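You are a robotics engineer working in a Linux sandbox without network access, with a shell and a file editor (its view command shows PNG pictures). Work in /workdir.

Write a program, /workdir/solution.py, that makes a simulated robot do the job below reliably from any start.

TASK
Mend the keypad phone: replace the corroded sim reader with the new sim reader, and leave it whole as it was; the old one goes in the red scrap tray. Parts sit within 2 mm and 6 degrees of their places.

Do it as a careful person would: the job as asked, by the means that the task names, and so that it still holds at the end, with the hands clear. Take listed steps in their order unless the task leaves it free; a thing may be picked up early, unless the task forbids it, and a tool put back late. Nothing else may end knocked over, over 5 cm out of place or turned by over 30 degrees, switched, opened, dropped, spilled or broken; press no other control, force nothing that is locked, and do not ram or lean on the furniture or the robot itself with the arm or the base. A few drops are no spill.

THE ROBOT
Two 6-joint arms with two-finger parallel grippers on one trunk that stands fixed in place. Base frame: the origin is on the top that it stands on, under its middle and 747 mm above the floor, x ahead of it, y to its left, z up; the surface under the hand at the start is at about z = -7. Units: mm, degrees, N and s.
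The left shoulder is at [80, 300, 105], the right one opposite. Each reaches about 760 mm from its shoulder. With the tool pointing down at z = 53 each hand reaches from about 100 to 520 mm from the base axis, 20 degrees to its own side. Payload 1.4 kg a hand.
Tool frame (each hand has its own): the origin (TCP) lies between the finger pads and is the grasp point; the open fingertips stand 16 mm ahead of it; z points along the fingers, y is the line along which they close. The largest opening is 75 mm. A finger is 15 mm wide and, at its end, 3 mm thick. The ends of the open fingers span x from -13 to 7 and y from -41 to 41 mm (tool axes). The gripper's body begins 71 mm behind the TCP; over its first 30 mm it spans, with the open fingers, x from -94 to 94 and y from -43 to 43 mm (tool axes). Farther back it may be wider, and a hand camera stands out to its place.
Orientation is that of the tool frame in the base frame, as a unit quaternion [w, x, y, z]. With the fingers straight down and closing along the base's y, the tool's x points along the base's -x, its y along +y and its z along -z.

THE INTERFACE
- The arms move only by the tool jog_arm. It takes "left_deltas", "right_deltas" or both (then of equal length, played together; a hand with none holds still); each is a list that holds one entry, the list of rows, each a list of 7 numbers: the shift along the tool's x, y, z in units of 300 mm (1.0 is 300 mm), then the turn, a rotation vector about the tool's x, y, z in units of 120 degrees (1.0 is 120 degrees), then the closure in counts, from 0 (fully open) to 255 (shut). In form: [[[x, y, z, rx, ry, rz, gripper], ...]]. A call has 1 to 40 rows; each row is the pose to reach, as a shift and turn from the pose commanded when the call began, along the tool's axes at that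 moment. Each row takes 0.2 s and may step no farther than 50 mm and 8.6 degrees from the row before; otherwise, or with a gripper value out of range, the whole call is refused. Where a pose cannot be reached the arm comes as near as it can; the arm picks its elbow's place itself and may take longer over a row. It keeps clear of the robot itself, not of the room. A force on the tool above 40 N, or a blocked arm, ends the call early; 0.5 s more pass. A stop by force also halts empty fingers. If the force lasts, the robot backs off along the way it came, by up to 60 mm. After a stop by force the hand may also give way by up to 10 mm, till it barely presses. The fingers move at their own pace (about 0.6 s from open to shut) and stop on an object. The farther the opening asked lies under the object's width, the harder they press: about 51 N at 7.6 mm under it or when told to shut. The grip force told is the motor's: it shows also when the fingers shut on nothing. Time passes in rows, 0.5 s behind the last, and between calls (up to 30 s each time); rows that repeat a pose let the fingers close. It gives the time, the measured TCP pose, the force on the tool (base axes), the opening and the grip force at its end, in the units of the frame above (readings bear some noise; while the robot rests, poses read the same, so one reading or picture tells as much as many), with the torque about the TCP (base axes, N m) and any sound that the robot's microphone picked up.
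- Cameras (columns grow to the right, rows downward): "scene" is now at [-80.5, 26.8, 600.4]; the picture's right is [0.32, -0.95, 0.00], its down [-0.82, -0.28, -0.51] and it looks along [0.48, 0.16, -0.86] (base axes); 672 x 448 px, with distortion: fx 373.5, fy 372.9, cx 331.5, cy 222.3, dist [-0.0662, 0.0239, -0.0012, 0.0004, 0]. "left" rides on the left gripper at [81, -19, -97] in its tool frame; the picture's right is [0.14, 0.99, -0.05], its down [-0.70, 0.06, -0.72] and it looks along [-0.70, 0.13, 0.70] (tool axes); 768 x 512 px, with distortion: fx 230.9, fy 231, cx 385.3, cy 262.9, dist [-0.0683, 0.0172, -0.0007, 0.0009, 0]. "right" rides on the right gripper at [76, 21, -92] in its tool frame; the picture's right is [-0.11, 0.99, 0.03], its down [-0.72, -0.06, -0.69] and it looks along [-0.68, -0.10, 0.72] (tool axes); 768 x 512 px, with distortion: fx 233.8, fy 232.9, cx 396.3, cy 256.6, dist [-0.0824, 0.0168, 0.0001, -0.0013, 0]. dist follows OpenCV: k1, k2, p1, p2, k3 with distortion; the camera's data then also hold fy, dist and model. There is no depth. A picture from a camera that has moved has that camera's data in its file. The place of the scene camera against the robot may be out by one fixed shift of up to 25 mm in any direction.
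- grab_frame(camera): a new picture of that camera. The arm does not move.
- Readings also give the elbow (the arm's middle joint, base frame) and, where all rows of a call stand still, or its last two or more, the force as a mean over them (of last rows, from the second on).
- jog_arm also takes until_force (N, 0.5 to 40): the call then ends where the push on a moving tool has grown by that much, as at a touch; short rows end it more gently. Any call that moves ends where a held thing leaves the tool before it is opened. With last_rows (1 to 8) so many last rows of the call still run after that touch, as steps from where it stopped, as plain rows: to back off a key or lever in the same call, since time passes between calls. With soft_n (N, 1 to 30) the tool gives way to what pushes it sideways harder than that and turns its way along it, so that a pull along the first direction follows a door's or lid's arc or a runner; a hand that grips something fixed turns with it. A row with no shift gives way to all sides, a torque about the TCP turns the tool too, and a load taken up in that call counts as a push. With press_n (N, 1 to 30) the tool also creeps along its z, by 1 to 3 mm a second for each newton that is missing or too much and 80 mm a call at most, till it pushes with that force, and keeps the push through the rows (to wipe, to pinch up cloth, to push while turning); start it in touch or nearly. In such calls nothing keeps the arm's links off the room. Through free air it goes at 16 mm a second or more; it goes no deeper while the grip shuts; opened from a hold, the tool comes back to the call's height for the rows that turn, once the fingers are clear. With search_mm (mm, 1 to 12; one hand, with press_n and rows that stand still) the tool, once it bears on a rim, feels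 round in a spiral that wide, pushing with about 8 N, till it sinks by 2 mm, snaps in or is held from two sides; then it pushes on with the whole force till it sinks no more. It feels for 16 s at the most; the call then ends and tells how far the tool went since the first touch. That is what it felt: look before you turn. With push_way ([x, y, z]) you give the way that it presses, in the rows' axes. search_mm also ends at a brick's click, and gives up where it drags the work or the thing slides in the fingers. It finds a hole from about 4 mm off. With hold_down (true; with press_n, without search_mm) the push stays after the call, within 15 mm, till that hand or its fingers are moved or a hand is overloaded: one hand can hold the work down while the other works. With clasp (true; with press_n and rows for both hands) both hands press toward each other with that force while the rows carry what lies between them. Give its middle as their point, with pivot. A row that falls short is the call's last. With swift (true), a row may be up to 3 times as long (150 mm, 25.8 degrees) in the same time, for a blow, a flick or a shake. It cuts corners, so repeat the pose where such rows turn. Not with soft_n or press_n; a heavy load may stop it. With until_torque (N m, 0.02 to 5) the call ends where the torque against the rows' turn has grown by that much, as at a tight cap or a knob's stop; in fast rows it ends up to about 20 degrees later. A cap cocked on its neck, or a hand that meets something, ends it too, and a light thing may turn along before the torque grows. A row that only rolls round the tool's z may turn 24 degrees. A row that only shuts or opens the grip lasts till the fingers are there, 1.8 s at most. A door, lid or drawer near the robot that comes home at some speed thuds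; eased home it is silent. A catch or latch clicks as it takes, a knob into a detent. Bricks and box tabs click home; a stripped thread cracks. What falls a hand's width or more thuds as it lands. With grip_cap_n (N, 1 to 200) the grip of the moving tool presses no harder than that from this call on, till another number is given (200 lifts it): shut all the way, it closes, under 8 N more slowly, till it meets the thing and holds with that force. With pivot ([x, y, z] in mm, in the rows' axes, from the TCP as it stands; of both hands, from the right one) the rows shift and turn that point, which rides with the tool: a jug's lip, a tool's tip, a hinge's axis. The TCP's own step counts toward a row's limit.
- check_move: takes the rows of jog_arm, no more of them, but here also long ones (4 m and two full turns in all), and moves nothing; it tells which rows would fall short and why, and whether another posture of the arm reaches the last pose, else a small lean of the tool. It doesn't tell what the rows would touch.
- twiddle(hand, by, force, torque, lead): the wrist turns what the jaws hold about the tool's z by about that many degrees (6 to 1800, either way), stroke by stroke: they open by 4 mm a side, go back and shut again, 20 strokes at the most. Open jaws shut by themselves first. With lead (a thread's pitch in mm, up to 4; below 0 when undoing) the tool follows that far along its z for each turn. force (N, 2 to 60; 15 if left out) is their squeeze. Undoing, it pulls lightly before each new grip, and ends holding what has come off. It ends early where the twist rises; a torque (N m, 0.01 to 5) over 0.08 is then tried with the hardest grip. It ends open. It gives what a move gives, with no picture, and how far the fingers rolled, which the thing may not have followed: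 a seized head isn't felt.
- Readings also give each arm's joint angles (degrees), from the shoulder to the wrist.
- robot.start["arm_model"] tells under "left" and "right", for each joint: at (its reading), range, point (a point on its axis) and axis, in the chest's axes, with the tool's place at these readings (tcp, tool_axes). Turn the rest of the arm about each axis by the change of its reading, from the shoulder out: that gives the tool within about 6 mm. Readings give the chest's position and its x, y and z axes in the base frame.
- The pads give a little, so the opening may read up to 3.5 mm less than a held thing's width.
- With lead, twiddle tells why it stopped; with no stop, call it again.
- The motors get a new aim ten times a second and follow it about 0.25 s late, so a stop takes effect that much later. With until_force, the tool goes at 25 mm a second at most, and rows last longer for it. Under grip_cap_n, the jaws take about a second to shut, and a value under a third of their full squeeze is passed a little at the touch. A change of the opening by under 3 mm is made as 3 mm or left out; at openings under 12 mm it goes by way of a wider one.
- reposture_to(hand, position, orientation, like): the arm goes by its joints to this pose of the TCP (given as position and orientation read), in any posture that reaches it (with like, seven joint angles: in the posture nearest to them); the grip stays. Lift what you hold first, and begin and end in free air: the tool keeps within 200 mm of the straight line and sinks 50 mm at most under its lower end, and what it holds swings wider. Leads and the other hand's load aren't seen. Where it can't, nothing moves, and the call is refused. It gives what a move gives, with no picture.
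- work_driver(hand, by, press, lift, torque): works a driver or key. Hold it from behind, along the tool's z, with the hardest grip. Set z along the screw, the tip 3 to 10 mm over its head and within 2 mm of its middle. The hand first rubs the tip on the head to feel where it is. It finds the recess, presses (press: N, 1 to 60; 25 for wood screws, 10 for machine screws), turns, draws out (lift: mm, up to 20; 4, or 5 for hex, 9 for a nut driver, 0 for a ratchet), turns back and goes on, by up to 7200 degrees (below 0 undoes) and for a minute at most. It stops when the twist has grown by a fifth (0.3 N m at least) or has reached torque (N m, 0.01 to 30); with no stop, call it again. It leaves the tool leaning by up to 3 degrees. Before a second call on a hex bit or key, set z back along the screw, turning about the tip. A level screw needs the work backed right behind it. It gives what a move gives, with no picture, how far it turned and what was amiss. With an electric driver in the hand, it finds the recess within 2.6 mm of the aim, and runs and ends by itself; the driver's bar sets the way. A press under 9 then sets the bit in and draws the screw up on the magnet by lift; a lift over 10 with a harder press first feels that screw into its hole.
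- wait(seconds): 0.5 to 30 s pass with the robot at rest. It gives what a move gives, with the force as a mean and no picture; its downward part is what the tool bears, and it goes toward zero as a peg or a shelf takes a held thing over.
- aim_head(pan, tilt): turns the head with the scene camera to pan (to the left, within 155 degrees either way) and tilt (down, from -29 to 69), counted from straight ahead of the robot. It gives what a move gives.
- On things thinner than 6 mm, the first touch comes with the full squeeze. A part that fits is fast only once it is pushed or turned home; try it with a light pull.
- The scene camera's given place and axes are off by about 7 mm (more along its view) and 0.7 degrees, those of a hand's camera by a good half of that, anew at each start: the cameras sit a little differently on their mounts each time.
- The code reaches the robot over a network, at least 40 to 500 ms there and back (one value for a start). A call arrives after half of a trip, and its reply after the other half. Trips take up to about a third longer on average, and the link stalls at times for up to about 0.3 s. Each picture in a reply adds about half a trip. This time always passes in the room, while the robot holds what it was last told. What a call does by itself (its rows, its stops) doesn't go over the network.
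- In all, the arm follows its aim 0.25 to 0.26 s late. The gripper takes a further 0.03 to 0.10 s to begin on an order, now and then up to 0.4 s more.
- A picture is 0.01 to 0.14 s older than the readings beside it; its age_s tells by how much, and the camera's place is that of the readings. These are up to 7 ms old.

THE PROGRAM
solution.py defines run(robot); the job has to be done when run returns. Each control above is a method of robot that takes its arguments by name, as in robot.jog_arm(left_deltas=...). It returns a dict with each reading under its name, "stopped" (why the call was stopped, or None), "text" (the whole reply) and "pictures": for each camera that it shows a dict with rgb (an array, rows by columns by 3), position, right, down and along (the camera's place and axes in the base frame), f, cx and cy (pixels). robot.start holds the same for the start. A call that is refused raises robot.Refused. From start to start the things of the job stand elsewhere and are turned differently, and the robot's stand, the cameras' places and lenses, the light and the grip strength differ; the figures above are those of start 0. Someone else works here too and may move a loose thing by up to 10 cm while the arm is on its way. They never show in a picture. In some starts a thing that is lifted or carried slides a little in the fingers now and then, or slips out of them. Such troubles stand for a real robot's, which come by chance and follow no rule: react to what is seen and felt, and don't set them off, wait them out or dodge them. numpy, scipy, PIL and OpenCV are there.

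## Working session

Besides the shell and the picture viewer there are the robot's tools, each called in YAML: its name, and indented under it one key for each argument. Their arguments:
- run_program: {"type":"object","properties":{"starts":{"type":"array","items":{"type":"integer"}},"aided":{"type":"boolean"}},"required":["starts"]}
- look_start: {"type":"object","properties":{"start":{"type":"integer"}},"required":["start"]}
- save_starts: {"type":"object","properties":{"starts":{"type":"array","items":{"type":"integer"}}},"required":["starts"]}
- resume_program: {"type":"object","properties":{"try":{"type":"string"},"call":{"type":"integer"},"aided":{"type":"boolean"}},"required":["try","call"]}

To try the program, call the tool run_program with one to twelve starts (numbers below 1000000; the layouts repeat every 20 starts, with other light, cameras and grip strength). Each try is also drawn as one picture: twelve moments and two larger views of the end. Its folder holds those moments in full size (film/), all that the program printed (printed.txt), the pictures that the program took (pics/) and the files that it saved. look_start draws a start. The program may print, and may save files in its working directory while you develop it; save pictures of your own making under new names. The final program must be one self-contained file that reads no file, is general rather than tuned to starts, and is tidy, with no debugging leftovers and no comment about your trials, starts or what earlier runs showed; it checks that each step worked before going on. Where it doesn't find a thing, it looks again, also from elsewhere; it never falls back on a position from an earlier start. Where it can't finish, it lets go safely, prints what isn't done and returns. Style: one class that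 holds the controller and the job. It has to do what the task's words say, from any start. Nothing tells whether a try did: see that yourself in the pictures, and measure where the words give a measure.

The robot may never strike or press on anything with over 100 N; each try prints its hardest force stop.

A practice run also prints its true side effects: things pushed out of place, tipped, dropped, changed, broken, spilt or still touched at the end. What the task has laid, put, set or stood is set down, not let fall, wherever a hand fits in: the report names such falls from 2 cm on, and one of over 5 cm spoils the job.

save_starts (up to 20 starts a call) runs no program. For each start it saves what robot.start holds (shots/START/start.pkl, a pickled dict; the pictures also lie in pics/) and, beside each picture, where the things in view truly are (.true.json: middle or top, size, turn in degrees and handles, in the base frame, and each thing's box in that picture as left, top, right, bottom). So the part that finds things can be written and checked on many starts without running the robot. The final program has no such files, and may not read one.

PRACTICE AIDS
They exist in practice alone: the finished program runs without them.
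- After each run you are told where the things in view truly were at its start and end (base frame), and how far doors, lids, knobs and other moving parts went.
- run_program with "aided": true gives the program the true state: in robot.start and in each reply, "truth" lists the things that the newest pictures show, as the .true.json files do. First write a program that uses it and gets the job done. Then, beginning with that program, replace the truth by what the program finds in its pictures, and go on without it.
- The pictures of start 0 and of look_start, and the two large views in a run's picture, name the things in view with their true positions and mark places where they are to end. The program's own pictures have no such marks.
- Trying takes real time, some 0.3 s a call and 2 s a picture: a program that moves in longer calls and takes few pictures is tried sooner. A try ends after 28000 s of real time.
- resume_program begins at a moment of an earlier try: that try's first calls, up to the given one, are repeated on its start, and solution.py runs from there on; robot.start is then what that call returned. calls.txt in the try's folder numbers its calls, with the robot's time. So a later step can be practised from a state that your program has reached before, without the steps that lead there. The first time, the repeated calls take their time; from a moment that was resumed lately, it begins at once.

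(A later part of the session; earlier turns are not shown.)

```bash
cd /workdir && cat src/d_arm.py src/e_see.py
```

```text
# ---------------------------------------------------------------- the job

class PhoneRepair:
    """The left arm's controller, what is known of the bench, and the steps of the repair.

    Places are kept in the phone's frame. A step that goes wrong raises RuntimeError.
    """

    def __init__(self, robot):
        self.robot = robot
        self.reply = robot.start
        self.base = np.eye(4)
        self.scene_base = np.eye(4)
        self.offsets = np.zeros(6)
        self.trim = np.zeros(6)
        self.scale = 1.0
        self.places = {}
        self.last_seen = {}
        self.tray = None
        self.held = None
        self.grip = np.eye(4)
        self.in_hand = np.eye(4)
        self.latched = False
        self.closure = 0.0
        self.friction = JOINT_FRICTION
        self.boost = np.zeros((3, 6))
        self.play = np.zeros(6)
        self.readings = self.read_joints()
        self.aim = self.readings.copy()
        self.in_step = True
        self.mount = inv(self.read_hand("left")) @ make_view(robot.start["pictures"]["left"]).camera

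    # ------------------------------------------------------------ kinematics

    def read_hand(self, side):
        w, x, y, z = self.reply[side + "_orientation"]
        return frame(Rotation.from_quat([x, y, z, w]).as_matrix(), self.reply[side + "_position"]) @ TOOL_TO_HAND

    def read_joints(self):
        """The joint readings, sharpened by the finer reading of the tool's position."""
        joints = np.array(self.reply["left_joint angles"])[JOINTS]
        hand, jacobian = self.forward(joints)
        miss = self.read_hand("left")[:3, 3] - hand[:3, 3]
        return joints + jacobian[:3].T @ np.linalg.solve(jacobian[:3] @ jacobian[:3].T + 3 * np.eye(3), miss)

    def forward(self, joints):
        """The hand's pose in the base frame at these angles, and its change for a degree of each joint."""
        model = self.robot.start["arm_model"]["left"]
        chain = frame(np.array(self.robot.start["chest axes"]).T, self.robot.start["chest position"])
        axes, points = [], []
        for index, angle in zip(JOINTS, joints):
            axis, point = unit(np.array(model["axis"][index])), np.array(model["point"][index])
            axes.append(chain[:3, :3] @ axis)
            points.append(apply(chain, point))
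            turn = cv2.Rodrigues(axis * np.radians(angle - model["at"][index]))[0]
            chain = chain @ frame(turn, point - turn @ point)
        left, _, right = np.linalg.svd(np.array(model["tool_axes"]).T)
        hand = chain @ frame(left @ right, model["tcp"]) @ TOOL_TO_HAND
        return hand, np.c_[np.radians(np.cross(axes, hand[:3, 3] - points)), axes].T

    def hand_at(self, joints):
        """Where the hand truly is at these angles, as far as the pictures have told."""
        return moved(self.base @ self.forward(joints + self.offsets)[0], self.trim)

    def jacobian(self, joints):
        return np.kron(np.eye(2), self.base[:3, :3]) @ self.forward(joints + self.offsets)[1]

    def joints_for(self, goal, joints=None):
        """Joint angles, clear of their ends, that put the hand at a pose; None if there are none."""
        ends = np.array(self.robot.start["arm_model"]["left"]["range"])[JOINTS] + (3.5, -3.5)
        ends[2, 0] += 15
        joints = self.joints if joints is None else joints
        weights = np.array([1, 1, 1, 3, 3, 3])
        for _ in range(40):
            miss, jacobian = gap(self.hand_at(joints), goal) * weights, self.jacobian(joints) * weights[:, None]
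            step = np.linalg.solve(jacobian.T @ jacobian + 0.01 * np.eye(6), jacobian.T @ miss)
            last, joints = joints, np.clip(joints + step / max(1, np.abs(step).max() / 15), *ends.T)
            if np.abs(joints - last).max() < 0.002:
                break
        return joints if norm(miss) < 0.1 else None

    @property
    def joints(self):
        return self.readings + self.play

    @property
    def hand(self):
        return self.hand_at(self.joints)

    @property
    def opening(self):
        return self.reply["left_gripper_width"]

    @property
    def shoulder(self):
        point = self.robot.start["arm_model"]["left"]["point"][0]
        return apply(self.base, np.add(self.robot.start["chest position"], point))

    # ------------------------------------------------------------ motion

    @staticmethod
    def deltas(start, poses, closure):
        """Rows for the robot that lead from one hand pose through others."""
        steps = (numbers(TOOL_TO_HAND @ inv(start) @ goal @ inv(TOOL_TO_HAND)) for goal in poses)
        return [[[*(step / np.repeat([300, 120], 3)).tolist(), float(closure)] for step in steps]]

    def jog(self, side, start, path, closure, **options):
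        """Send a path of hand poses in the base frame. Gives whether it was followed to its end."""
        rows, last = [], start
        for goal in path:
            step = gap(last, goal)
            count = int(max(norm(step[:3]) / 40, norm(step[3:]) / 8)) + 1
            rows += [moved(last, step * (k + 1) / count) for k in range(count)]
            last = goal
        for first in range(0, len(rows), 40):
            batch = rows[first:first + 40]
            self.reply = self.robot.jog_arm(**{side + "_deltas": self.deltas(start, batch, closure)}, **options)
            for sound in re.findall(r"\b(snap|pop)\b", self.reply["text"]):
                self.latched = sound == "snap"
            if self.reply["stopped"] or "out of reach" in self.reply["text"]:
                return False
            start = batch[-1]
        return True

    def drive(self, aims, **options):
        """Command the left arm through these joint angles. Gives whether the command got to their end."""
        path = [self.forward(aim)[0] for aim in aims]
        done = self.jog("left", self.forward(self.aim)[0], path, self.closure, **options)
        before, self.readings = self.readings, self.read_joints()
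        self.play = np.clip(self.play + before - self.readings, -JOINT_BACKLASH, JOINT_BACKLASH)
        self.aim = aims[-1] if done else self.readings
        self.in_step = self.in_step and done
        return done

    def slack(self, joints):
        """How far each joint trails its command. The shoulder's friction grows with the arm's reach."""
        return self.friction + SHOULDER * norm((self.hand_at(joints)[:3, 3] - self.shoulder)[:2]) / 500

    def feel_slack(self):
        """Rock the joints in free air to learn how far they trail the command, and where that lies."""
        middle, slack, lags = self.aim, self.slack(self.joints), []
        swing = np.array([1, 1, -1, -1, 1, 1]) * (slack + 1.2)
        for sign in (1, -1, 1, -1):
            self.drive([middle + sign * swing * share for share in (0.3, 0.55, 0.75, 0.9, 1, 1, 1)])
            lags.append(self.aim - self.readings)
        self.friction = self.friction + np.abs(lags[0] - lags[1] + lags[2] - lags[3]) / 4 - slack
        self.aim = self.aim - np.mean(lags, axis=0)
        self.in_step = True
        self.note("slack", self.friction, np.mean(lags, axis=0))  #DEV

    def lead(self, joints, way):
        """The command that brings the joints to these angles, each turning its way or left at ease."""
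        return joints + way * (self.slack(joints) + JOINT_BACKLASH) - self.play * (1 - np.abs(way))

    def load(self, force):
        """The lead of the command that makes a blocked hand push upward with this force. The shoulder
        drives; the other joints only hold against it."""
        lead = np.degrees(np.degrees(self.jacobian(self.joints)[2]) * force / 1000 / JOINT_STIFFNESS)
        return np.sign(lead) * np.maximum(np.abs(lead) + self.slack(self.joints) * (1.4 * SHOULDER - 0.4), 0)

    def step_joints(self, change):
        """Turn some of the joints by small angles, and learn from how far they get. The shoulder and
        the elbow stick, so they take a run-up from above."""
        goal = self.joints + change
        run_up = (SHOULDER + ELBOW) * (change != 0) * (np.abs(change) < 0.55) * (0.9 - change)
        aims = [self.lead(self.joints - run_up, -np.sign(run_up))] * 3 if run_up.any() else []
        way = np.sign(change + run_up).astype(int)
        aim, boost = self.lead(goal, way), self.boost[way, range(6)]
        aims += [aim + way * boost - (change + run_up) * share for share in (0.5, 0, 0, 0)]
        if self.drive(aims + [aim - way * self.slack(goal)] * 2):
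            self.boost[way, range(6)] = np.clip(boost + 0.6 * way * (goal - self.joints), -0.6, 0.6)

    def settle(self, goal, tolerance, tries=6):
        """Creep to a nearby pose, each time with those joints whose scatter costs least."""
        for left in range(tries, 0, -1):
            weights = self.weights(tolerance)
            miss, jacobian = weights @ gap(self.hand, goal), weights @ self.jacobian(self.joints)
            if norm(miss) < 1.2:
                return
            options = []
            for used in list(product((0, 1), repeat=6))[1:]:
                change = np.linalg.lstsq(jacobian * used, miss, rcond=1e-6)[0] * used
                scatter = np.sum((jacobian * used * JOINT_SCATTER) ** 2)
                options.append((np.sum((jacobian @ change - miss) ** 2) + scatter / left, change))
            self.step_joints(min(options, key=lambda option: option[0])[1])

    def arc(self):
        """The hand's move for each millimetre that the shoulder alone raises it."""
        column = self.jacobian(self.joints)[:, 1]
        return column / column[2]

    def weights(self, tolerance):
        """Weighs a miss of the hand; along the shoulder's arc it counts as a miss in height only."""
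        shear = np.eye(6)
        shear[:2, 2] = -self.arc()[:2]
        return shear / np.array(tolerance)[:, None]

    def lift(self, height):
        """Raise the hand by the shoulder alone."""
        self.step_joints(SHOULDER * height / self.jacobian(self.joints)[2, 1])

    def sink(self, expected, most):
        """Lower the hand by the shoulder alone, which keeps it on a known arc, until it rests lightly
        on something. Gives whether it does."""
        start, height = self.joints, self.hand[2, 3]
        rate = -self.jacobian(start)[2, 1]
        turned, stall = 0.0, 0.3 + rate / 10
        for turn in np.arange(expected / rate + stall / 2, most / rate + 1.5 * stall, 0.55 * stall):
            ramp = np.linspace(turned, turn, int((turn - turned) * rate / 2.5) + 2)[1:]
            if not self.drive([self.lead(start + SHOULDER * angle, SHOULDER) for angle in (*ramp, turn, turn)]):
                raise RuntimeError(self.reply["stopped"] or "the arm fell short of a pose")
            if turn - (height - self.hand[2, 3]) / rate > stall:
                return True
            turned = turn
        return False

    def glide(self, *goals):
        """Move in straight lines through poses."""
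        aims, last, joints = [], self.hand, self.joints
        for goal in goals:
            step = gap(last, goal)
            count = int(max(norm(step[:3]) / 22, norm(step[3:]) / 5.5)) + 1
            for share in np.r_[np.arange(count) + 0.4, count - 0.2, count] / count:
                ahead = self.joints_for(moved(last, step * share), joints)
                if ahead is None:
                    raise RuntimeError("a pose is out of the arm's reach")
                way = np.clip((ahead - joints) / 0.03, -1, 1)
                aims.append(self.lead(ahead, way))
                joints = ahead
            last = goal
        self.boost[:, 1:3] = 0
        if not self.drive(aims + [aims[-1]] * 2 + [aims[-1] - way * self.slack(joints)]):
            raise RuntimeError(self.reply["stopped"] or "the arm fell short of a pose")

    def route(self, goal):
        """Waypoints that rise, cross over and come down to a pose; None if the arm can't follow them."""
        start, clear = self.hand, CARRY_HEIGHT + self.overhang()
        up, over = (raised(end, max(clear - end[2, 3], 0)) for end in (start, goal))
        there = self.joints_for(over)
        if there is None:
            return None
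        middle = (up[:3, 3] + over[:3, 3]) / 2
        outward = (middle - self.shoulder)[:2]
        way = [up, over, goal]
        if norm(gap(up, over)) > 60:
            middle += (*unit(outward) * max(180 - norm(outward), 0), 0 if self.held else 20)
            way.insert(1, frame(self.hand_at((self.joints + there) / 2)[:3, :3], middle))
        way = [point for last, point in zip([start] + way, way) if norm(gap(last, point)) > 1e-6] or [goal]
        angles = [self.joints]
        for point in way:
            angles.append(self.joints_for(point, angles[-1]))
            if angles[-1] is None:
                return None
        rows = self.deltas(self.forward(self.aim)[0], [self.forward(a)[0] for a in angles[1:]], self.closure)
        return way if "every row is in reach" in self.robot.check_move(left_deltas=rows)["text"] else None

    def travel(self, goals):
        """Go, over everything on the table, to the first of these poses that the arm can reach."""
        if not self.in_step:
            self.rise(CARRY_HEIGHT + 12)
            self.feel_slack()
        for goal in goals:
            way = self.route(goal)
            if way:
                self.glide(*way)
                return True
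        return False

    def rise(self, height):
        """Lift the hand to this height, by the shoulder alone if it can't go straight up."""
        lift = height - self.hand[2, 3]
        if lift > 0 and self.joints_for(raised(self.hand, lift)) is not None:
            self.glide(raised(self.hand, lift))
        elif lift > 0:
            self.lift(lift)

    def set_opening(self, opening):
        """Open or shut the fingers while the joints are at ease."""
        self.closure = np.clip(255 * (1 - opening / FULL_OPENING), 0, 255)
        self.drive([self.readings] * 4, grip_cap_n=GRIP_FORCE)

    # ------------------------------------------------------------ seeing

    def slabs(self, name):
        return [Slab(*(np.array(slab[:7]) * self.scale), slab.shade) for slab in SHAPES[name]]

    def body(self, name):
        return self.slabs(name)[0]

    def seat(self, name):
        return pose(PARTS[name].seat_x * self.scale, 0, PARTS[name].seat_z * self.scale)

    def overhang(self):
        """How far leaning fingers, and a part in them, reach below the middle between the fingertips."""
        lean = norm(self.hand[2, :2]) * (self.opening / 2 + 8)
        return lean + (max(-self.body(self.held).foot - self.in_hand[2, 3], 0) if self.held else 0)

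    def edges(self, view, name, place):
        """The edges of a thing at this place that neither it nor a known part hides."""
        eye, slabs, groups = apply(inv(place), view.camera[:3, 3]), self.slabs(name), []
        for slab in slabs:
            if slab.shade:
                points, normals = slab_outline(slab, eye)
                clear = np.ones(len(points), bool)
                for other in slabs:
                    if other is not slab and other.top > other.foot:
                        clear &= ~hidden_by(other, points, eye, 1.0)
                groups.append(subset(Edges(points, normals, np.cross(normals, (0, 0, 1)),
                                           np.full(len(points), SHADES.index(slab.shade))), clear))
        edges = Edges(*map(np.concatenate, zip(*groups)))
        clear = in_sight(view, edge_pixels(view, edges, place)[0])
        for other, where in self.places.items():
            if other != name:
                points, eye = apply(inv(where) @ place, edges.points), apply(inv(where), view.camera[:3, 3])
                clear &= ~hidden_by(self.body(other), points, eye, 1.5)
        return subset(edges, clear)

    def refine(self, view, name, place, freedom, reach):
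        """Fit a thing from a rough place, so many pixels off. Gives its place and the share of its edges found."""
        for reaches in ((reach, 0.6 * reach), (3.5, 2.2, 1.5)):
            place, share = fit_edges(view, self.edges(view, name, place), place, freedom, reaches)
        return place, share

    def track(self, view, name, place, freedom, reach=5):
        """Find a thing near where it is expected. Gives its place and share."""
        turns = span(1.5 * freedom[5], 2) if freedom[5] > 1 else (0,)
        shifts = level_shifts(reach, max(reach / 12, 0.7))
        rough = search_edges(view, self.edges(view, name, place), place, shifts, turns)[0]
        return max((fit_edges(view, self.edges(view, name, start), start, freedom, prior=place)
                    for start in (rough, place)), key=lambda fit: fit[1])

    def scene_view(self):
        view = make_view(self.robot.grab_frame(camera="scene")["pictures"]["scene"])
        view.camera = self.scene_base @ view.camera
        return view

    def snap(self):
        """A picture of the hand's camera, placed by the joint readings."""
        view = make_view(self.robot.grab_frame(camera="left")["pictures"]["left"])
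        view.camera = self.hand @ self.mount
        view.blocked = finger_mask(view, self.hand, self.opening, 3)
        return view

    def look(self):
        """Take a picture; learn from it how a held part sits and, near the phone, where the hand is."""
        view = self.snap()
        if self.held:
            self.see_held(view)
        if norm(self.hand[:2, 3]) < 70:
            place, share = self.track(view, "phone", np.eye(4), (3, 3, 3, 0.5, 0.5, 0.5))
            before = self.trim  #DEV
            if share > 0.5:
                self.trim = gap(self.base @ self.forward(self.joints + self.offsets)[0], inv(place) @ self.hand)
                view.camera = self.hand @ self.mount
            self.note("phone", share, self.trim - before)  #DEV
        if self.held:
            self.places[self.held] = self.hand @ self.in_hand
        return view

    def see_held(self, view):
        """Learn how the held part sits, which may have slid since it was gripped."""
        self.check_grip()
        place, share = self.track(view, self.held, self.hand @ self.grip, (3, 0.4, 0.5, 0.4, 1.5, 0.5), 7)
        if share > 0.45:
            self.in_hand = inv(self.hand) @ place
        self.places[self.held] = self.hand @ self.in_hand
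        self.note("held", share, numbers(self.in_hand), "free", numbers(inv(self.hand) @ self.track(view, self.held, place, (5, 5, 5, 1, 6, 2), 1)[0]))  #DEV

    def find_phone(self):
        """Find the phone in its vice with the head camera, and make its frame the frame of the job."""
        for pan in (0, 25, -25):
            self.robot.aim_head(pan=pan, tilt=62)
            view = self.scene_view()
            room, found = table_room(view), []
            points, normals = slab_outline(self.body("phone"), np.zeros(3))
            for score, place in scan_level(view, self.slabs("closed phone"), (300, 0, -5), 450, 3, range(-90, 90, 5)):
                place, share = fit_edges(view, self.edges(view, "closed phone", place), place, (9, 9, 0.1, 0.1, 0.1, 5))
                bare = np.mean(room(apply(place, points + 25 * normals)) > 0)
                teal = green_share(view, self.body("cover"), place @ self.seat("cover"))
                self.note("phone?", score, share, bare, teal, numbers(place))  #DEV
                if score > 0.3 and bare > 0.3 and teal > 0.7:
                    found.append((score + bare, place))
            if found:
                self.base = self.scene_base = inv(max(found, key=lambda entry: entry[0])[1])
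                return
        raise RuntimeError("the phone was not found")

    def see_fingers(self, view):
        """Find the fingertips in a picture. Gives how the camera sits on the hand, or None."""
        view = SimpleNamespace(**{**vars(view), "blocked": np.zeros_like(view.blocked)})
        sight = unit(self.mount[:3, 3])
        axes = np.array([(0, 1, 0), np.cross(sight, (0, 1, 0)), sight])
        shifts = np.array(list(product(span(12, 0.8), span(12, 0.8), span(15, 3)))) @ axes
        hand = search_edges(view, finger_edges(view, self.hand, self.opening), self.hand, shifts)[0]
        hand, share = fit_edges(view, finger_edges(view, hand, self.opening), hand, (9, 9, 9, 0.2, 0.1, 0.2))
        self.note("fingers", share, numbers(inv(hand) @ view.camera))  #DEV
        return inv(hand) @ view.camera if share > 0.85 else None

    def see_closed_phone(self, view):
        """Fit the closed phone to a picture from many rough places. Gives its place and share."""
        starts = [scan_level(view, self.slabs("closed phone"), (0, 0, height), 150, 3, span(12, 3), 1)[0][1]
                  for height in (-12, 0, 12)] + [np.eye(4)]
        for reaches in ((12, 7), (4,)):
            place, share = max((self.refine(view, "closed phone", start, (20, 20, 20, 0.7, 0.7, 5), reach)
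                                for start in starts for reach in reaches), key=lambda fit: fit[1])
            starts = [place @ pose(x, rx=roll) for x in (0, -3, 3) for roll in (0, -2.5, 2.5)]
        return place, share

    def calibrate(self):
        """View the phone from several sides to learn the camera's mount, the joints' offsets and the
        phone's true place and size."""
        sightings, mounts = [], []
        for stand in (pose(-10, 0, 105, ry=-14), pose(-35, 40, 75, rz=-25), pose(-35, -35, 72, rz=25),
                      pose(-25, 0, 70, rx=-15), pose(-25, 0, 70, rx=10), pose(-5, 0, 58)):
            if not self.travel([stand, pose(-10, 0, -12) @ stand, pose(20, 0, 0) @ stand]):
                continue
            view = self.snap()
            mount = self.see_fingers(view)
            if mount is not None:
                mounts.append(mount)
                self.mount = mounts[0] @ pose(*np.median([numbers(inv(mounts[0]) @ m) for m in mounts], axis=0))
                view.camera = self.hand @ self.mount
                view.blocked = finger_mask(view, self.hand, self.opening, 3)
            place, share = self.see_closed_phone(view)
            self.note("cal", share, numbers(place))  #DEV
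            if share > 0.65:
                sightings.append((self.joints, inv(view.camera) @ place))
                self.base = inv(place) @ self.base
        if len(sightings) < 2 or not mounts:
            raise RuntimeError("the hand's camera could not make out the phone and the fingers")

        def misses(x):
            rows = []
            for joints, seen in sightings:
                hand = inv(self.mount @ frame(seen[:3, :3], seen[:3, 3] * (1 + x[12] / 100)))
                rows.append(gap(pose(*x[:6]) @ self.scene_base @ self.forward(joints + x[6:12])[0], hand))
            return np.r_[np.ravel(np.array(rows) / np.repeat([0.5, 0.25], 3)),
                         x / np.r_[20, 20, 20, 0.4, 0.4, 3, np.full(6, 1.5), 4]]

        best = least_squares(misses, np.zeros(13), loss="soft_l1", f_scale=2).x
        self.note("kin", best, np.std(misses(best)[:-13]))  #DEV
        self.base, self.offsets, self.scale = pose(*best[:6]) @ self.scene_base, best[6:12], 1 + best[12] / 100

    def recognise(self, view, name):
        """Search a whole picture of the hand's camera for a part. Gives its likeness and place."""
        body, found = self.body(name), []
        cell, turn = np.clip(body.half_y / 11, 0.8, 2.2), 5 if PARTS[name].snaps else 10
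        turns = range(-90, 270 if PARTS[name].snaps else 90, turn)
        for level in (0, 16, 32):
            middle = (*apply(self.hand, (30, 0, -60))[:2], level - body.foot)
            for _, start in scan_level(view, self.slabs(name), middle, 170, cell, turns):
                place, share = self.refine(view, name, start, (9, 9, 9, 3, 3, 9), 5)
                found.append((self.likeness(view, name, place, share), place))
        self.note("recognise", name, np.array(sorted(f[0] for f in found)[::-1]), numbers(max(found, key=lambda entry: entry[0] - tilt(entry[1]) / 200)[1]))  #DEV
        return max(found, key=lambda entry: entry[0] - tilt(entry[1]) / 200)

    def likeness(self, view, name, place, share):
        """How well a picture bears out a part at a place where this share of its edges was found."""
        edges, (least, most) = self.edges(view, name, place), PARTS[name].green
        whole = sum(len(slab_outline(slab, np.zeros(3))[0]) for slab in self.slabs(name) if slab.shade)
        if (len(edges.points) < 0.55 * whole or not -8 < place[2, 3] + self.body(name).foot < 50
                or not least <= green_share(view, self.body(name), place) <= most):
            return 0.0
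        return min(share, 1.3 * search_edges(view, edges, place, np.zeros((1, 3)))[1])

    def off_seat(self, name):
        """How far a part lies from its seat: the distance, and the turn as the shift of its ends."""
        miss = gap(self.seat(name), self.places[name] if PARTS[name].snaps else facing_away(self.places[name]))
        return norm(miss[:3]) + np.radians(norm(miss[3:])) * self.body(name).half_x / 2

    def see(self, name):
        """Take a picture and confirm that a part is where it was, or nearly."""
        view, known = self.look(), self.places[name]
        freedom = (2, 2, 0.3, 0.5, 0.5, 3) if self.off_seat(name) < 1.5 else (5, 5, 3, 1.5, 1.5, 5)
        place, share = self.track(view, name, known, freedom)
        likeness = self.likeness(view, name, place, share)
        self.note("see", name, share, likeness, green_share(view, self.body(name), place), numbers(place), gap(known, place))  #DEV
        confirmed = likeness > 0.8 * PARTS[name].likeness
        if confirmed:
            self.places[name] = place
        return confirmed

    def view_from_above(self, spot, limit):
        """Point the hand's camera at a spot, from no farther than this limit beyond the phone's middle."""
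        stands = []
        for turn, least in product((0, -35, 35, -60, 60), (15, 60)):
            back = max((spot[0] - limit) / np.cos(np.radians(turn)), least)
            stands.append(pose(*spot[:2], 62, rz=turn) @ pose(-back, ry=max((15 - back) / 4, -28)))
        return self.travel(stands)

    def forget(self, name):
        if name in self.places:
            self.last_seen[name] = self.places.pop(name)[:3, 3]

    def find(self, name):
        """Look for a part where it was last, or across the phone from the tray, and then ever farther
        from there. The hand keeps to the robot's side of the phone, as the leaflet stands behind it."""
        self.forget(name)
        first = self.last_seen[name] if name in self.last_seen else -self.tray[:3, 3]
        grid = sorted(product(range(-210, 150, 85), range(-300, 350, 150)), key=lambda spot: norm(spot - first[:2]))
        for spot, limit in [(first, max(first[0] - 15, 20))] + [(spot, 20) for spot in grid]:
            for _ in range(2):
                if not self.view_from_above(spot, limit):
                    break
                self.set_opening(FULL_OPENING)
                likeness, place = self.recognise(self.look(), name)
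                if likeness > PARTS[name].likeness:
                    self.places[name] = place
                    return
                if likeness < 0.8 * PARTS[name].likeness:
                    break
                spot, limit = place[:3, 3], max(place[0, 3] - 60, 20)
        raise RuntimeError(f"the {name} was not found")
```

```bash
cd /workdir && cat src/a_geom.py src/b_shapes.py src/c_vision.py
```

```text
"""Replace the corroded sim reader of a keypad phone.

One arm takes off the cover and the battery, lays the old reader in the scrap tray, and fits the new
reader, the battery and the cover. Outlines of the parts are fitted to the hand camera's pictures to
steer the fingers and to check each step. Units: mm, degrees, N. Poses are 4 x 4 matrices.
"""
import re
from collections import namedtuple
from itertools import product
from types import SimpleNamespace

import cv2
import numpy as np
from scipy.ndimage import gaussian_filter1d
from scipy.optimize import least_squares
from scipy.spatial.transform import Rotation

inv, norm = np.linalg.inv, np.linalg.norm


# ---------------------------------------------------------------- geometry

def frame(axes, origin):
    matrix = np.eye(4)
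    matrix[:3, :3], matrix[:3, 3] = axes, origin
    return matrix


def pose(x=0.0, y=0.0, z=0.0, rx=0.0, ry=0.0, rz=0.0):
    """The pose with this shift and rotation vector."""
    return frame(cv2.Rodrigues(np.radians([rx, ry, rz]))[0], (x, y, z))


def numbers(matrix):
    """The shift and rotation vector of a pose."""
    return np.r_[matrix[:3, 3], Rotation.from_matrix(matrix[:3, :3]).as_rotvec(degrees=True)]


def gap(start, goal):
    """The shift and turn from one pose to another, in the outer frame's axes."""
    return numbers(frame(goal[:3, :3] @ start[:3, :3].T, goal[:3, 3] - start[:3, 3]))


def moved(matrix, step):
    """A pose shifted and turned about its own origin, in the outer frame's axes."""
    return frame(pose(*step)[:3, :3] @ matrix[:3, :3], matrix[:3, 3] + step[:3])


def raised(matrix, height):
    return pose(z=height) @ matrix


def apply(matrix, points):
    return np.asarray(points, float) @ matrix[:3, :3].T + matrix[:3, 3]


def heading(matrix):
    return np.degrees(np.arctan2(matrix[1, 0], matrix[0, 0]))


def facing_away(matrix):
    """A pose, turned end for end if its x points backward."""
    return matrix @ pose(rz=180 * (matrix[0, 0] < 0))


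def tilt(matrix):
    return np.degrees(np.arccos(np.clip(matrix[2, 2], -1, 1)))


def unit(vectors):
    return vectors / (norm(vectors, axis=-1, keepdims=True) + 1e-12)


def span(reach, step):
    """Steps from -reach to reach, zero among them."""
    count = int(np.ceil(reach / step))
    return np.arange(-count, count + 1) * float(step)


# ---------------------------------------------------------------- shapes

# A shape is a list of upright slabs with rounded corners: middle, half length, half width, corner
# radius, foot, top, and the shade that sets it off from what is round it (None: it only hides
# others; "brow": the light top against its own side). x runs along the phone toward its lens.
# Sizes are nominal; their scale is measured.
Slab = namedtuple("Slab", "x y half_x half_y radius foot top shade")


def patch(x, y, half_x, half_y, z, shade):
    return Slab(x, y, half_x, half_y, 0.2, z, z, shade)


def disc(x, y, radius, z, shade):
    return Slab(x, y, radius, radius, radius, z, z, shade)


def contacts(x, z, pitch_x, pitch_y, half_x, half_y):
    return [patch(x + a * pitch_x, b * pitch_y, half_x, half_y, z, "gold") for a in (-0.5, 0.5) for b in (-1, 0, 1)]


def shell(z):
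    return [Slab(0, 0, 55.2, 24.25, 9, z - 12.4, z - 0.8, "teal"), Slab(0, 0, 55.2, 24.25, 9, z - 0.7, z - 0.7, "brow"),
            Slab(0, 0, 54.1, 23.15, 8, z, z, "brow")]


# The phone's origin is on the table under its middle. A part's origin is the middle of its top,
# and its first slab is its body.
VICE = [Slab(0, 0, 85.1, 33.8, 6, 0, 7.65, "dark"), Slab(0, 0, 7.9, 47.5, 2, 0, 1.8, "dark"),
        Slab(0, 0, 66, 16, 1, 8, 24.5, None), Slab(-74, 0, 11, 6, 1, 10, 23, None)]
SHAPES = {
    "closed phone": [*VICE, Slab(0, 0, 53, 22, 9, 8, 26, None), *shell(38.6)],
    "phone": [*VICE, Slab(0, 0, 55, 24, 9, 8, 26.2, None), Slab(34, 0, 16, 20, 4, 26, 35.5, None),
              Slab(-46, 0, 5, 19, 4, 26, 35.5, None), patch(-62.2, 0, 4.8, 15.8, 24.6, "light"),
              *(disc(0, y, 3.6, 3.6, "light") for y in (-39.8, 39.8)),
              *(disc(x, y, 1.35, 36.7, "light") for x in (-46.95, 21.4, 44.6) for y in (-15.5, 15.5)),
              disc(42.7, 0, 4.3, 36.75, "light"), disc(42.7, 0, 2.35, 36.8, "dark"),
              disc(27.2, 0, 7.2, 36.7, "light"), *contacts(-13.5, 27.5, 5.8, 4.84, 1.5, 1.0)],
    "cover": [*shell(0), disc(42.9, 0, 4.35, -0.1, "dark")],
    "battery": [Slab(0, 0, 25.55, 16.3, 0.6, -4.7, 0, "pale"), patch(0, 0, 25.45, 16.2, 0, "brow"),
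                patch(21.3, 0, 4.05, 15.8, 0.2, "blue")],
    "old reader": [Slab(0, 0, 8, 9.5, 0.3, -3.7, 0, None), patch(0, 0, 7.6, 9.1, 0.2, "pale")],
    "new reader": [Slab(0, 0, 8, 9.5, 0.3, -3.7, 0, None), patch(0, 0, 7.6, 9.05, 0, "pale"),
                   *contacts(0, 0.1, 6.1, 4.35, 1.9, 1.18)],
}

# Where a part sits in the phone; how deep the fingers take it; how far it sinks from the rim of its
# seat; how high over its seat it may rest till it is pressed; whether it snaps in (those that don't
# are the same end for end); the share of its edges that must show, and of its top that is green.
Part = namedtuple("Part", "seat_x seat_z grip_depth pocket rest snaps likeness green")
PARTS = {
    "cover": Part(0, 38.6, 7, 10.5, 3, True, 0.62, (0.4, 1)),
    "battery": Part(-13.3, 36.65, 4, 3, 2.5, True, 0.66, (0, 0.45)),
    "old reader": Part(-13.5, 31.1, 2.6, 1.7, 1.1, False, 0.86, (0.3, 0.85)),
    "new reader": Part(-13.5, 31.1, 2.3, 1.7, 1.1, False, 0.74, (0, 0.1)),
}
COVER_GRIP_WIDTH = 48.15

# The hand's frame: origin between the fingertips, x away from its camera, z up along the fingers.
TOOL_TO_HAND = pose(z=16, ry=180)
# Cross sections of a finger: height, least x, greatest x, thickness.
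FINGER = [(0, -6.2, 5.2, 2.9), (20, -6.4, 23, 6.3), (45, -7, 55, 20), (76, -7, 75, 40)]
FULL_OPENING = 75.0
GRIP_FORCE = 30
CARRY_HEIGHT = 46
TOUCH_GIVE = 0.55
# Tolerances of the hand's pose, in x, y, z and about them.
ROUGH = (0.9, 0.9, 1.0, 1.2, 1.2, 1.2)
AT_DEPTH = (1.0, 1.0, 0.45, 1.0, 1.2, 1.5)
CENTRED = (0.8, 0.3, 1.5, 1.0, 1.5, 1.0)
JOINTS = [0, 1, 3, 4, 5, 6]
SHOULDER, ELBOW = np.eye(6)[1:3]
JOINT_FRICTION = np.array([0.5, 0.45, 0.95, 0.55, 0.65, 0.6])
JOINT_BACKLASH = np.array([0.18, 0.04, 0.04, 0.08, 0.04, 0.06])
JOINT_SCATTER = np.array([0.12, 0.14, 0.18, 0.11, 0.09, 0.13])
JOINT_STIFFNESS = np.array([80.0, 80.0, 80.0, 40.0, 15.0, 15.0])


def slab_distance(slab, points):
    """Signed distance from a slab's outline, seen from above."""
    corner = (np.abs(points[..., :2] - (slab.x, slab.y))
              - (slab.half_x - slab.radius, slab.half_y - slab.radius))
    return norm(np.maximum(corner, 0), axis=-1) + np.minimum(corner.max(-1), 0) - slab.radius


def slab_outline(slab, eye):
    """Points of a slab's silhouette as seen from the eye, and their outward normals."""
    core = np.array([slab.half_x, slab.half_y]) - slab.radius
    spacing = np.clip(np.sqrt(slab.half_x * slab.half_y) / 9, 0.9, 3.0)

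    def shares(length):
        count = int(round(length / spacing))
        return (np.arange(count) + 0.5) / max(count, 1)

    rim = [((2 * t - 1, s), (0, s)) for s in (-1, 1) for t in shares(2 * core[0])]
    rim += [((s, 2 * t - 1), (s, 0)) for s in (-1, 1) for t in shares(2 * core[1])]
    rim += [((sx, sy), (sx * np.cos(a), sy * np.sin(a))) for sx, sy in product((-1, 1), repeat=2)
            for a in shares(slab.radius * np.pi / 2) * np.pi / 2]
    places, normals = np.array(rim, float).transpose(1, 0, 2)
    points = (slab.x, slab.y) + places * core + slab.radius * normals
    facing = ((eye[:2] - points) * normals).sum(1)
    shown = (facing > 0.12 * eye[2]) | (slab.shade != "brow")
    return (np.c_[points, np.where(facing > 0, slab.foot, slab.top)][shown],
            np.c_[normals, np.zeros(len(normals))][shown])


def hidden_by(slab, points, eye, margin):
    """Which points the slab hides from the eye."""
    heights = np.linspace(slab.foot, slab.top, 4)[:, None]
    share = (heights - points[:, 2]) / (eye[2] - points[:, 2])
    crossings = points + (eye - points) * share[..., None]
    return ((share > 1e-3) & (slab_distance(slab, crossings) < margin)).any(0)


def finger_corners(opening, side, sections):
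    return np.array([(x, side * (opening / 2 + y), z)
                     for z, back, front, thick in sections for x in (back, front) for y in (0, thick)])


# ---------------------------------------------------------------- pictures

Edges = namedtuple("Edges", "points normals tangents shades")
SHADES = ["light", "brow", "dark", "teal", "red", "blue", "gold", "pale"]
LUMA = np.array([0.3, 0.59, 0.11], np.float32)


def make_view(picture):
    """A picture with its lens, its camera's pose and one layer for each shade."""
    rgb = np.asarray(picture["rgb"], np.float32)
    red, green, blue = np.log(rgb + 20).transpose(2, 0, 1)
    light = np.log(rgb @ LUMA + 20)
    layers = [light, light, -light, (green + blue) / 2 - red, red - green, blue - red, red - blue, 2 * blue - red]
    axes = Rotation.from_matrix(np.array([picture[k] for k in ("right", "down", "along")]).T)
    return SimpleNamespace(
        rgb=rgb, linear=(rgb / 255) ** 2.2, size=np.array(rgb.shape[1::-1]),
        layers=np.array([cv2.GaussianBlur(layer, (0, 0), 0.7) for layer in layers]),
        focal=np.array([picture["f"], picture.get("fy", picture["f"])]),
        centre=np.array([picture["cx"], picture["cy"]]),
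        dist=np.array(picture.get("dist", np.zeros(5)), float),
        camera=frame(axes.as_matrix(), picture["position"]), blocked=np.zeros(rgb.shape[:2], np.uint8))


def project(view, points):
    """Pixels of points that are given in the camera's frame."""
    depth = np.maximum(points[..., 2], 1.0)
    x, y = points[..., 0] / depth, points[..., 1] / depth
    k1, k2, p1, p2, k3 = view.dist
    r = np.minimum(x * x + y * y, 5.0)
    gain = 1 + r * (k1 + r * (k2 + r * k3))
    return view.centre + view.focal * np.stack([x * gain + 2 * p1 * x * y + p2 * (r + 2 * x * x),
                                                y * gain + p1 * (r + 2 * y * y) + 2 * p2 * x * y], -1)


def cells(view, pixels):
    """Row and column of the nearest pixels."""
    index = np.clip(np.rint(pixels), 0, view.size - 1).astype(int)
    return index[..., 1], index[..., 0]


def in_sight(view, pixels):
    return ((pixels > 3) & (pixels < view.size - 4)).all(-1) & (view.blocked[cells(view, pixels)] == 0)


def sample(image, pixels):
    flat = pixels.reshape(len(pixels), -1, 2).astype(np.float32)
    values = cv2.remap(image, flat, None, cv2.INTER_CUBIC, borderMode=cv2.BORDER_REPLICATE)
    return values.reshape(pixels.shape[:-1] + image.shape[2:])


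def subset(edges, chosen):
    return Edges(*(field[chosen] for field in edges))


def edge_pixels(view, edges, place):
    """Where the edges of a thing at this place fall in the picture, and their normals there."""
    to_camera = inv(view.camera) @ place
    pixels = project(view, apply(to_camera, edges.points))
    along = unit(project(view, apply(to_camera, edges.points + 0.2 * edges.tangents)) - pixels)
    outward = project(view, apply(to_camera, edges.points + 0.2 * edges.normals)) - pixels
    normals = along[:, ::-1] * (1, -1)
    return pixels, normals * np.sign((normals * outward).sum(1, keepdims=True))


def measure_edges(view, edges, place, reach):
    """Search across each expected edge: the pixels found, their normals and their weights."""
    pixels, normals = edge_pixels(view, edges, place)
    steps = span(reach + 3, 0.25)
    strips = (pixels[:, None, None] + normals[:, None, None] * steps[:, None, None]
              + (normals[:, ::-1] * (1, -1))[:, None, None] * np.array([[-0.7], [0], [0.7]]))
    shade = np.zeros(strips.shape[:2])
    for index in np.unique(edges.shades):
        chosen = edges.shades == index
        shade[chosen] = sample(view.layers[index], strips[chosen]).mean(2)
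    fall = -4 * gaussian_filter1d(shade, 1.5, axis=1, order=1) * (np.abs(steps) <= reach)
    rough = steps[(fall * (1 - 0.4 * np.abs(steps) / reach)).argmax(1)]
    change = gaussian_filter1d(sample(view.linear, strips).mean(2), 2, axis=1, order=1)
    slope = np.select([edges.shades[:, None] < 2, edges.shades[:, None] == 2],
                      [-change @ LUMA, change @ LUMA], norm(change, axis=2))
    peak = np.where(np.abs(steps - rough[:, None]) <= 1.5, slope, -1).argmax(1)
    before, top, after = (slope[np.arange(len(peak)), np.clip(peak + k, 0, len(steps) - 1)] for k in (-1, 0, 1))
    offset = steps[peak] + 0.25 * np.clip(0.5 * (before - after) / (before - 2 * top + after - 1e-12), -1, 1)
    valid = (top >= before) & (top >= after) & in_sight(view, pixels)
    return pixels + normals * offset[:, None], normals, valid * np.clip((fall.max(1) - 0.012) / 0.03, 0, 1)


def fit_edges(view, edges, place, freedom, reaches=(4, 2.5, 1.5), prior=None):
    """Refine a thing's place from its edges. Freedom is the spread of the prior place in the thing's
    own axes; the edges of each shade may also bleed a little. Gives the place and the share of the
    edges that were found on it."""
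    if len(edges.points) < 8:
        return place, 0.0
    prior = place if prior is None else prior
    firmness = 1 / np.r_[freedom, np.full(len(SHADES), 0.2)] ** 2
    members, bleed = np.eye(len(SHADES))[edges.shades], np.zeros(len(SHADES))
    to_camera = inv(view.camera)
    nudges = [pose(*step) for step in np.eye(6) * 0.01]
    for reach in reaches:
        found, normals, weights = measure_edges(view, edges, place, reach)

        def misses(trial):
            pixels = project(view, apply(to_camera @ trial, edges.points))
            return ((pixels - found) * normals).sum(1) + members @ bleed

        for width in (0.8, 0.5, 0.3, 0.25):
            miss = misses(place)
            slopes = np.vstack([[(misses(place @ nudge) - miss) / 0.01 for nudge in nudges], members.T])
            trust = 22 / reach ** 2 * weights / (1 + (miss / (width * reach)) ** 2) ** 2
            pull = firmness * np.r_[numbers(inv(prior) @ place), bleed]
            step = np.linalg.solve((slopes * trust) @ slopes.T + np.diag(firmness), -(slopes * trust) @ miss - pull)
            place, bleed = place @ pose(*step[:6]), bleed + step[6:]
    return place, float(np.mean((weights > 0.2) & (np.abs(misses(place)) < 0.8)))


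def search_edges(view, edges, place, shifts, turns=(0,), width=1.5):
    """The best of the shifted and turned places for a thing's edges, and its score."""
    best = (place, -1.0)
    if len(edges.points) < 8:
        return best
    for turn in turns:
        turned = place @ pose(rz=turn)
        normals = edge_pixels(view, edges, turned)[1] * width
        offsets = shifts @ (inv(view.camera) @ place)[:3, :3].T
        pixels = project(view, apply(inv(view.camera) @ turned, edges.points) + offsets[:, None])
        contrast = (view.layers[(edges.shades, *cells(view, pixels - normals))]
                    - view.layers[(edges.shades, *cells(view, pixels + normals))])
        scores = (np.tanh(contrast / 0.2) * in_sight(view, pixels)).mean(1)
        if scores.max() > best[1]:
            best = (place @ pose(*shifts[scores.argmax()], rz=turn), float(scores.max()))
    return best


def level_shifts(reach, step):
    return np.array([(x, y, 0) for x, y in product(span(reach, step), repeat=2)])


def level_map(view, middle, reach, cell, height):
    """The pixels that show a square of a level plane; rows run along x, columns along y."""
    x, y = np.meshgrid(middle[0] + span(reach, cell), middle[1] + span(reach, cell), indexing="ij")
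    return project(view, apply(inv(view.camera), np.dstack([x, y, np.full(x.shape, height)])))


def scan_level(view, slabs, middle, reach, cell, turns, count=3):
    """The level places round a point where the picture looks most like these slabs, with scores."""
    fields, outlines = {}, {}
    for slab in slabs:
        if slab.shade not in (None, "brow"):
            key = (SHADES.index(slab.shade), middle[2] + (slab.foot + slab.top) / 2)
            outlines.setdefault(key, []).append(np.hstack(slab_outline(slab, np.zeros(3))))
    for shade, height in outlines:
        pixels = level_map(view, middle, reach, cell, height)
        fall = -np.array(np.gradient(cv2.GaussianBlur(sample(view.layers[shade], pixels), (0, 0), 0.6)))
        strength = norm(fall, axis=0)
        fields[shade, height] = fall * in_sight(view, pixels) / (cv2.dilate(strength, None) + 0.02)
    best, best_turn = -1.0, 0.0
    for turn in turns:
        score, total = 0.0, 0
        for key, rims in outlines.items():
            points, normals = (apply(pose(rz=turn), half) for half in np.hsplit(np.vstack(rims), 2))
            index = np.rint(points[:, :2] / cell).astype(int)
            half = np.abs(index).max()
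            for axis in (0, 1):
                kernel = np.zeros((2 * half + 1,) * 2, np.float32)
                np.add.at(kernel, tuple((index + half).T), normals[:, axis])
                score = score + cv2.filter2D(fields[key][axis], -1, kernel, borderType=cv2.BORDER_CONSTANT)
            total += len(points)
        best, best_turn = np.maximum(best, score / total), np.where(score / total > best, turn, best_turn)
    found, steps = [], span(reach, cell)
    for _ in range(count):
        row, column = np.unravel_index(best.argmax(), best.shape)
        found.append((float(best[row, column]), pose(middle[0] + steps[row], middle[1] + steps[column],
                                                     middle[2], rz=best_turn[row, column])))
        best[max(row - 12, 0):row + 13, max(column - 12, 0):column + 13] = -1
    return found


def green_share(view, slab, place):
    """How much of a slab's top looks green or teal. Fingers that show in the picture tell what grey is."""
    face = level_shifts(0.8, 0.1) * (slab.half_x, slab.half_y, 0) + (slab.x, slab.y, slab.top)
    redness = view.layers[SHADES.index("red")]
    grey = np.median(redness[view.blocked > 0]) if view.blocked.any() else 0
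    return np.mean(redness[cells(view, project(view, apply(inv(view.camera) @ place, face)))] < grey - 0.17)


def table_colours(view, reach, cell, height):
    """The log colours of a square of the table round the origin, and which cells are in sight."""
    pixels = level_map(view, (0, 0), reach, cell, height)
    colours = np.log(np.maximum(sample(cv2.GaussianBlur(view.rgb, (0, 0), 0.8), pixels), 0) + 20)
    return cv2.GaussianBlur(colours, (0, 0), 0.7), in_sight(view, pixels)


def table_room(view, reach=600, cell=3):
    """A function that tells how far points lie inside the bare part of the table."""
    colours, seen = table_colours(view, reach, cell, 0)
    smooth = seen & (norm(np.gradient(colours, axis=(0, 1)), axis=0).max(-1) < 0.035)
    _, labels, stats, _ = cv2.connectedComponentsWithStats(smooth.astype(np.uint8), connectivity=4)
    areas = np.r_[0, stats[1:, cv2.CC_STAT_AREA]] * cell ** 2
    tints = colours - colours.mean(-1, keepdims=True)
    near = norm(np.array(np.meshgrid(span(reach, cell), span(reach, cell))), axis=0) < 330
    alike = norm(tints - np.median(tints[smooth & near], axis=0), axis=-1) < 0.07
    room = cell * cv2.distanceTransform(((areas > 20000)[labels] & alike).astype(np.uint8), cv2.DIST_L2, 3)

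    def room_at(points):
        index = np.clip(np.rint((points[..., :2] + reach) / cell), 0, len(room) - 1).astype(int)
        return room[index[..., 0], index[..., 1]]

    return room_at


def find_tray(view, reach=450, cell=2):
    """The place of the red patch that is most like the tray, or None."""
    colours, seen = table_colours(view, reach, cell, 14)
    redness = colours[..., 0] - colours[..., 1]
    mask = (seen & (redness > max(np.median(redness[seen]), 0.1) + 0.25)).astype(np.uint8)
    found = []
    for outline in cv2.findContours(mask, cv2.RETR_EXTERNAL, cv2.CHAIN_APPROX_SIMPLE)[0]:
        (y, x), sides, _ = cv2.minAreaRect(outline)
        short, long = np.sort(sides) * cell
        if 65 < short < 140 and 95 < long < 175:
            found.append((cv2.contourArea(outline) / np.prod(sides), x * cell - reach, y * cell - reach))
    return pose(*max(found)[1:]) if found and max(found)[0] > 0.65 else None


def finger_edges(view, hand, opening):
    """The silhouette of the two fingertips."""
    rows = []
    for side in (-1, 1):
        corners = finger_corners(opening, side, FINGER[:2])
        pixels = project(view, apply(inv(view.camera) @ hand, corners))
        hull = corners[cv2.convexHull(pixels.astype(np.float32), returnPoints=False).ravel()]
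        for a, b in zip(hull, np.roll(hull, -1, axis=0)):
            if min(a[2], b[2]) == 0:
                for t in np.linspace(0.15, 0.85, 10) if norm(a - b) > 5 else np.linspace(0.35, 0.65, 5):
                    point = a + t * (b - a)
                    rows.append((point, unit(point - corners.mean(0)), unit(b - a), SHADES.index("dark")))
    return Edges(*map(np.array, zip(*rows)))


def finger_mask(view, hand, opening, margin):
    mask = np.zeros_like(view.blocked)
    for side, index in product((-1, 1), range(len(FINGER) - 1)):
        corners = apply(inv(view.camera) @ hand, finger_corners(opening, side, FINGER[index:index + 2]))
        cv2.fillConvexPoly(mask, cv2.convexHull(np.rint(project(view, corners)).astype(np.int32)), 1)
    return cv2.dilate(mask, cv2.getStructuringElement(cv2.MORPH_ELLIPSE, (2 * margin + 1,) * 2))
```

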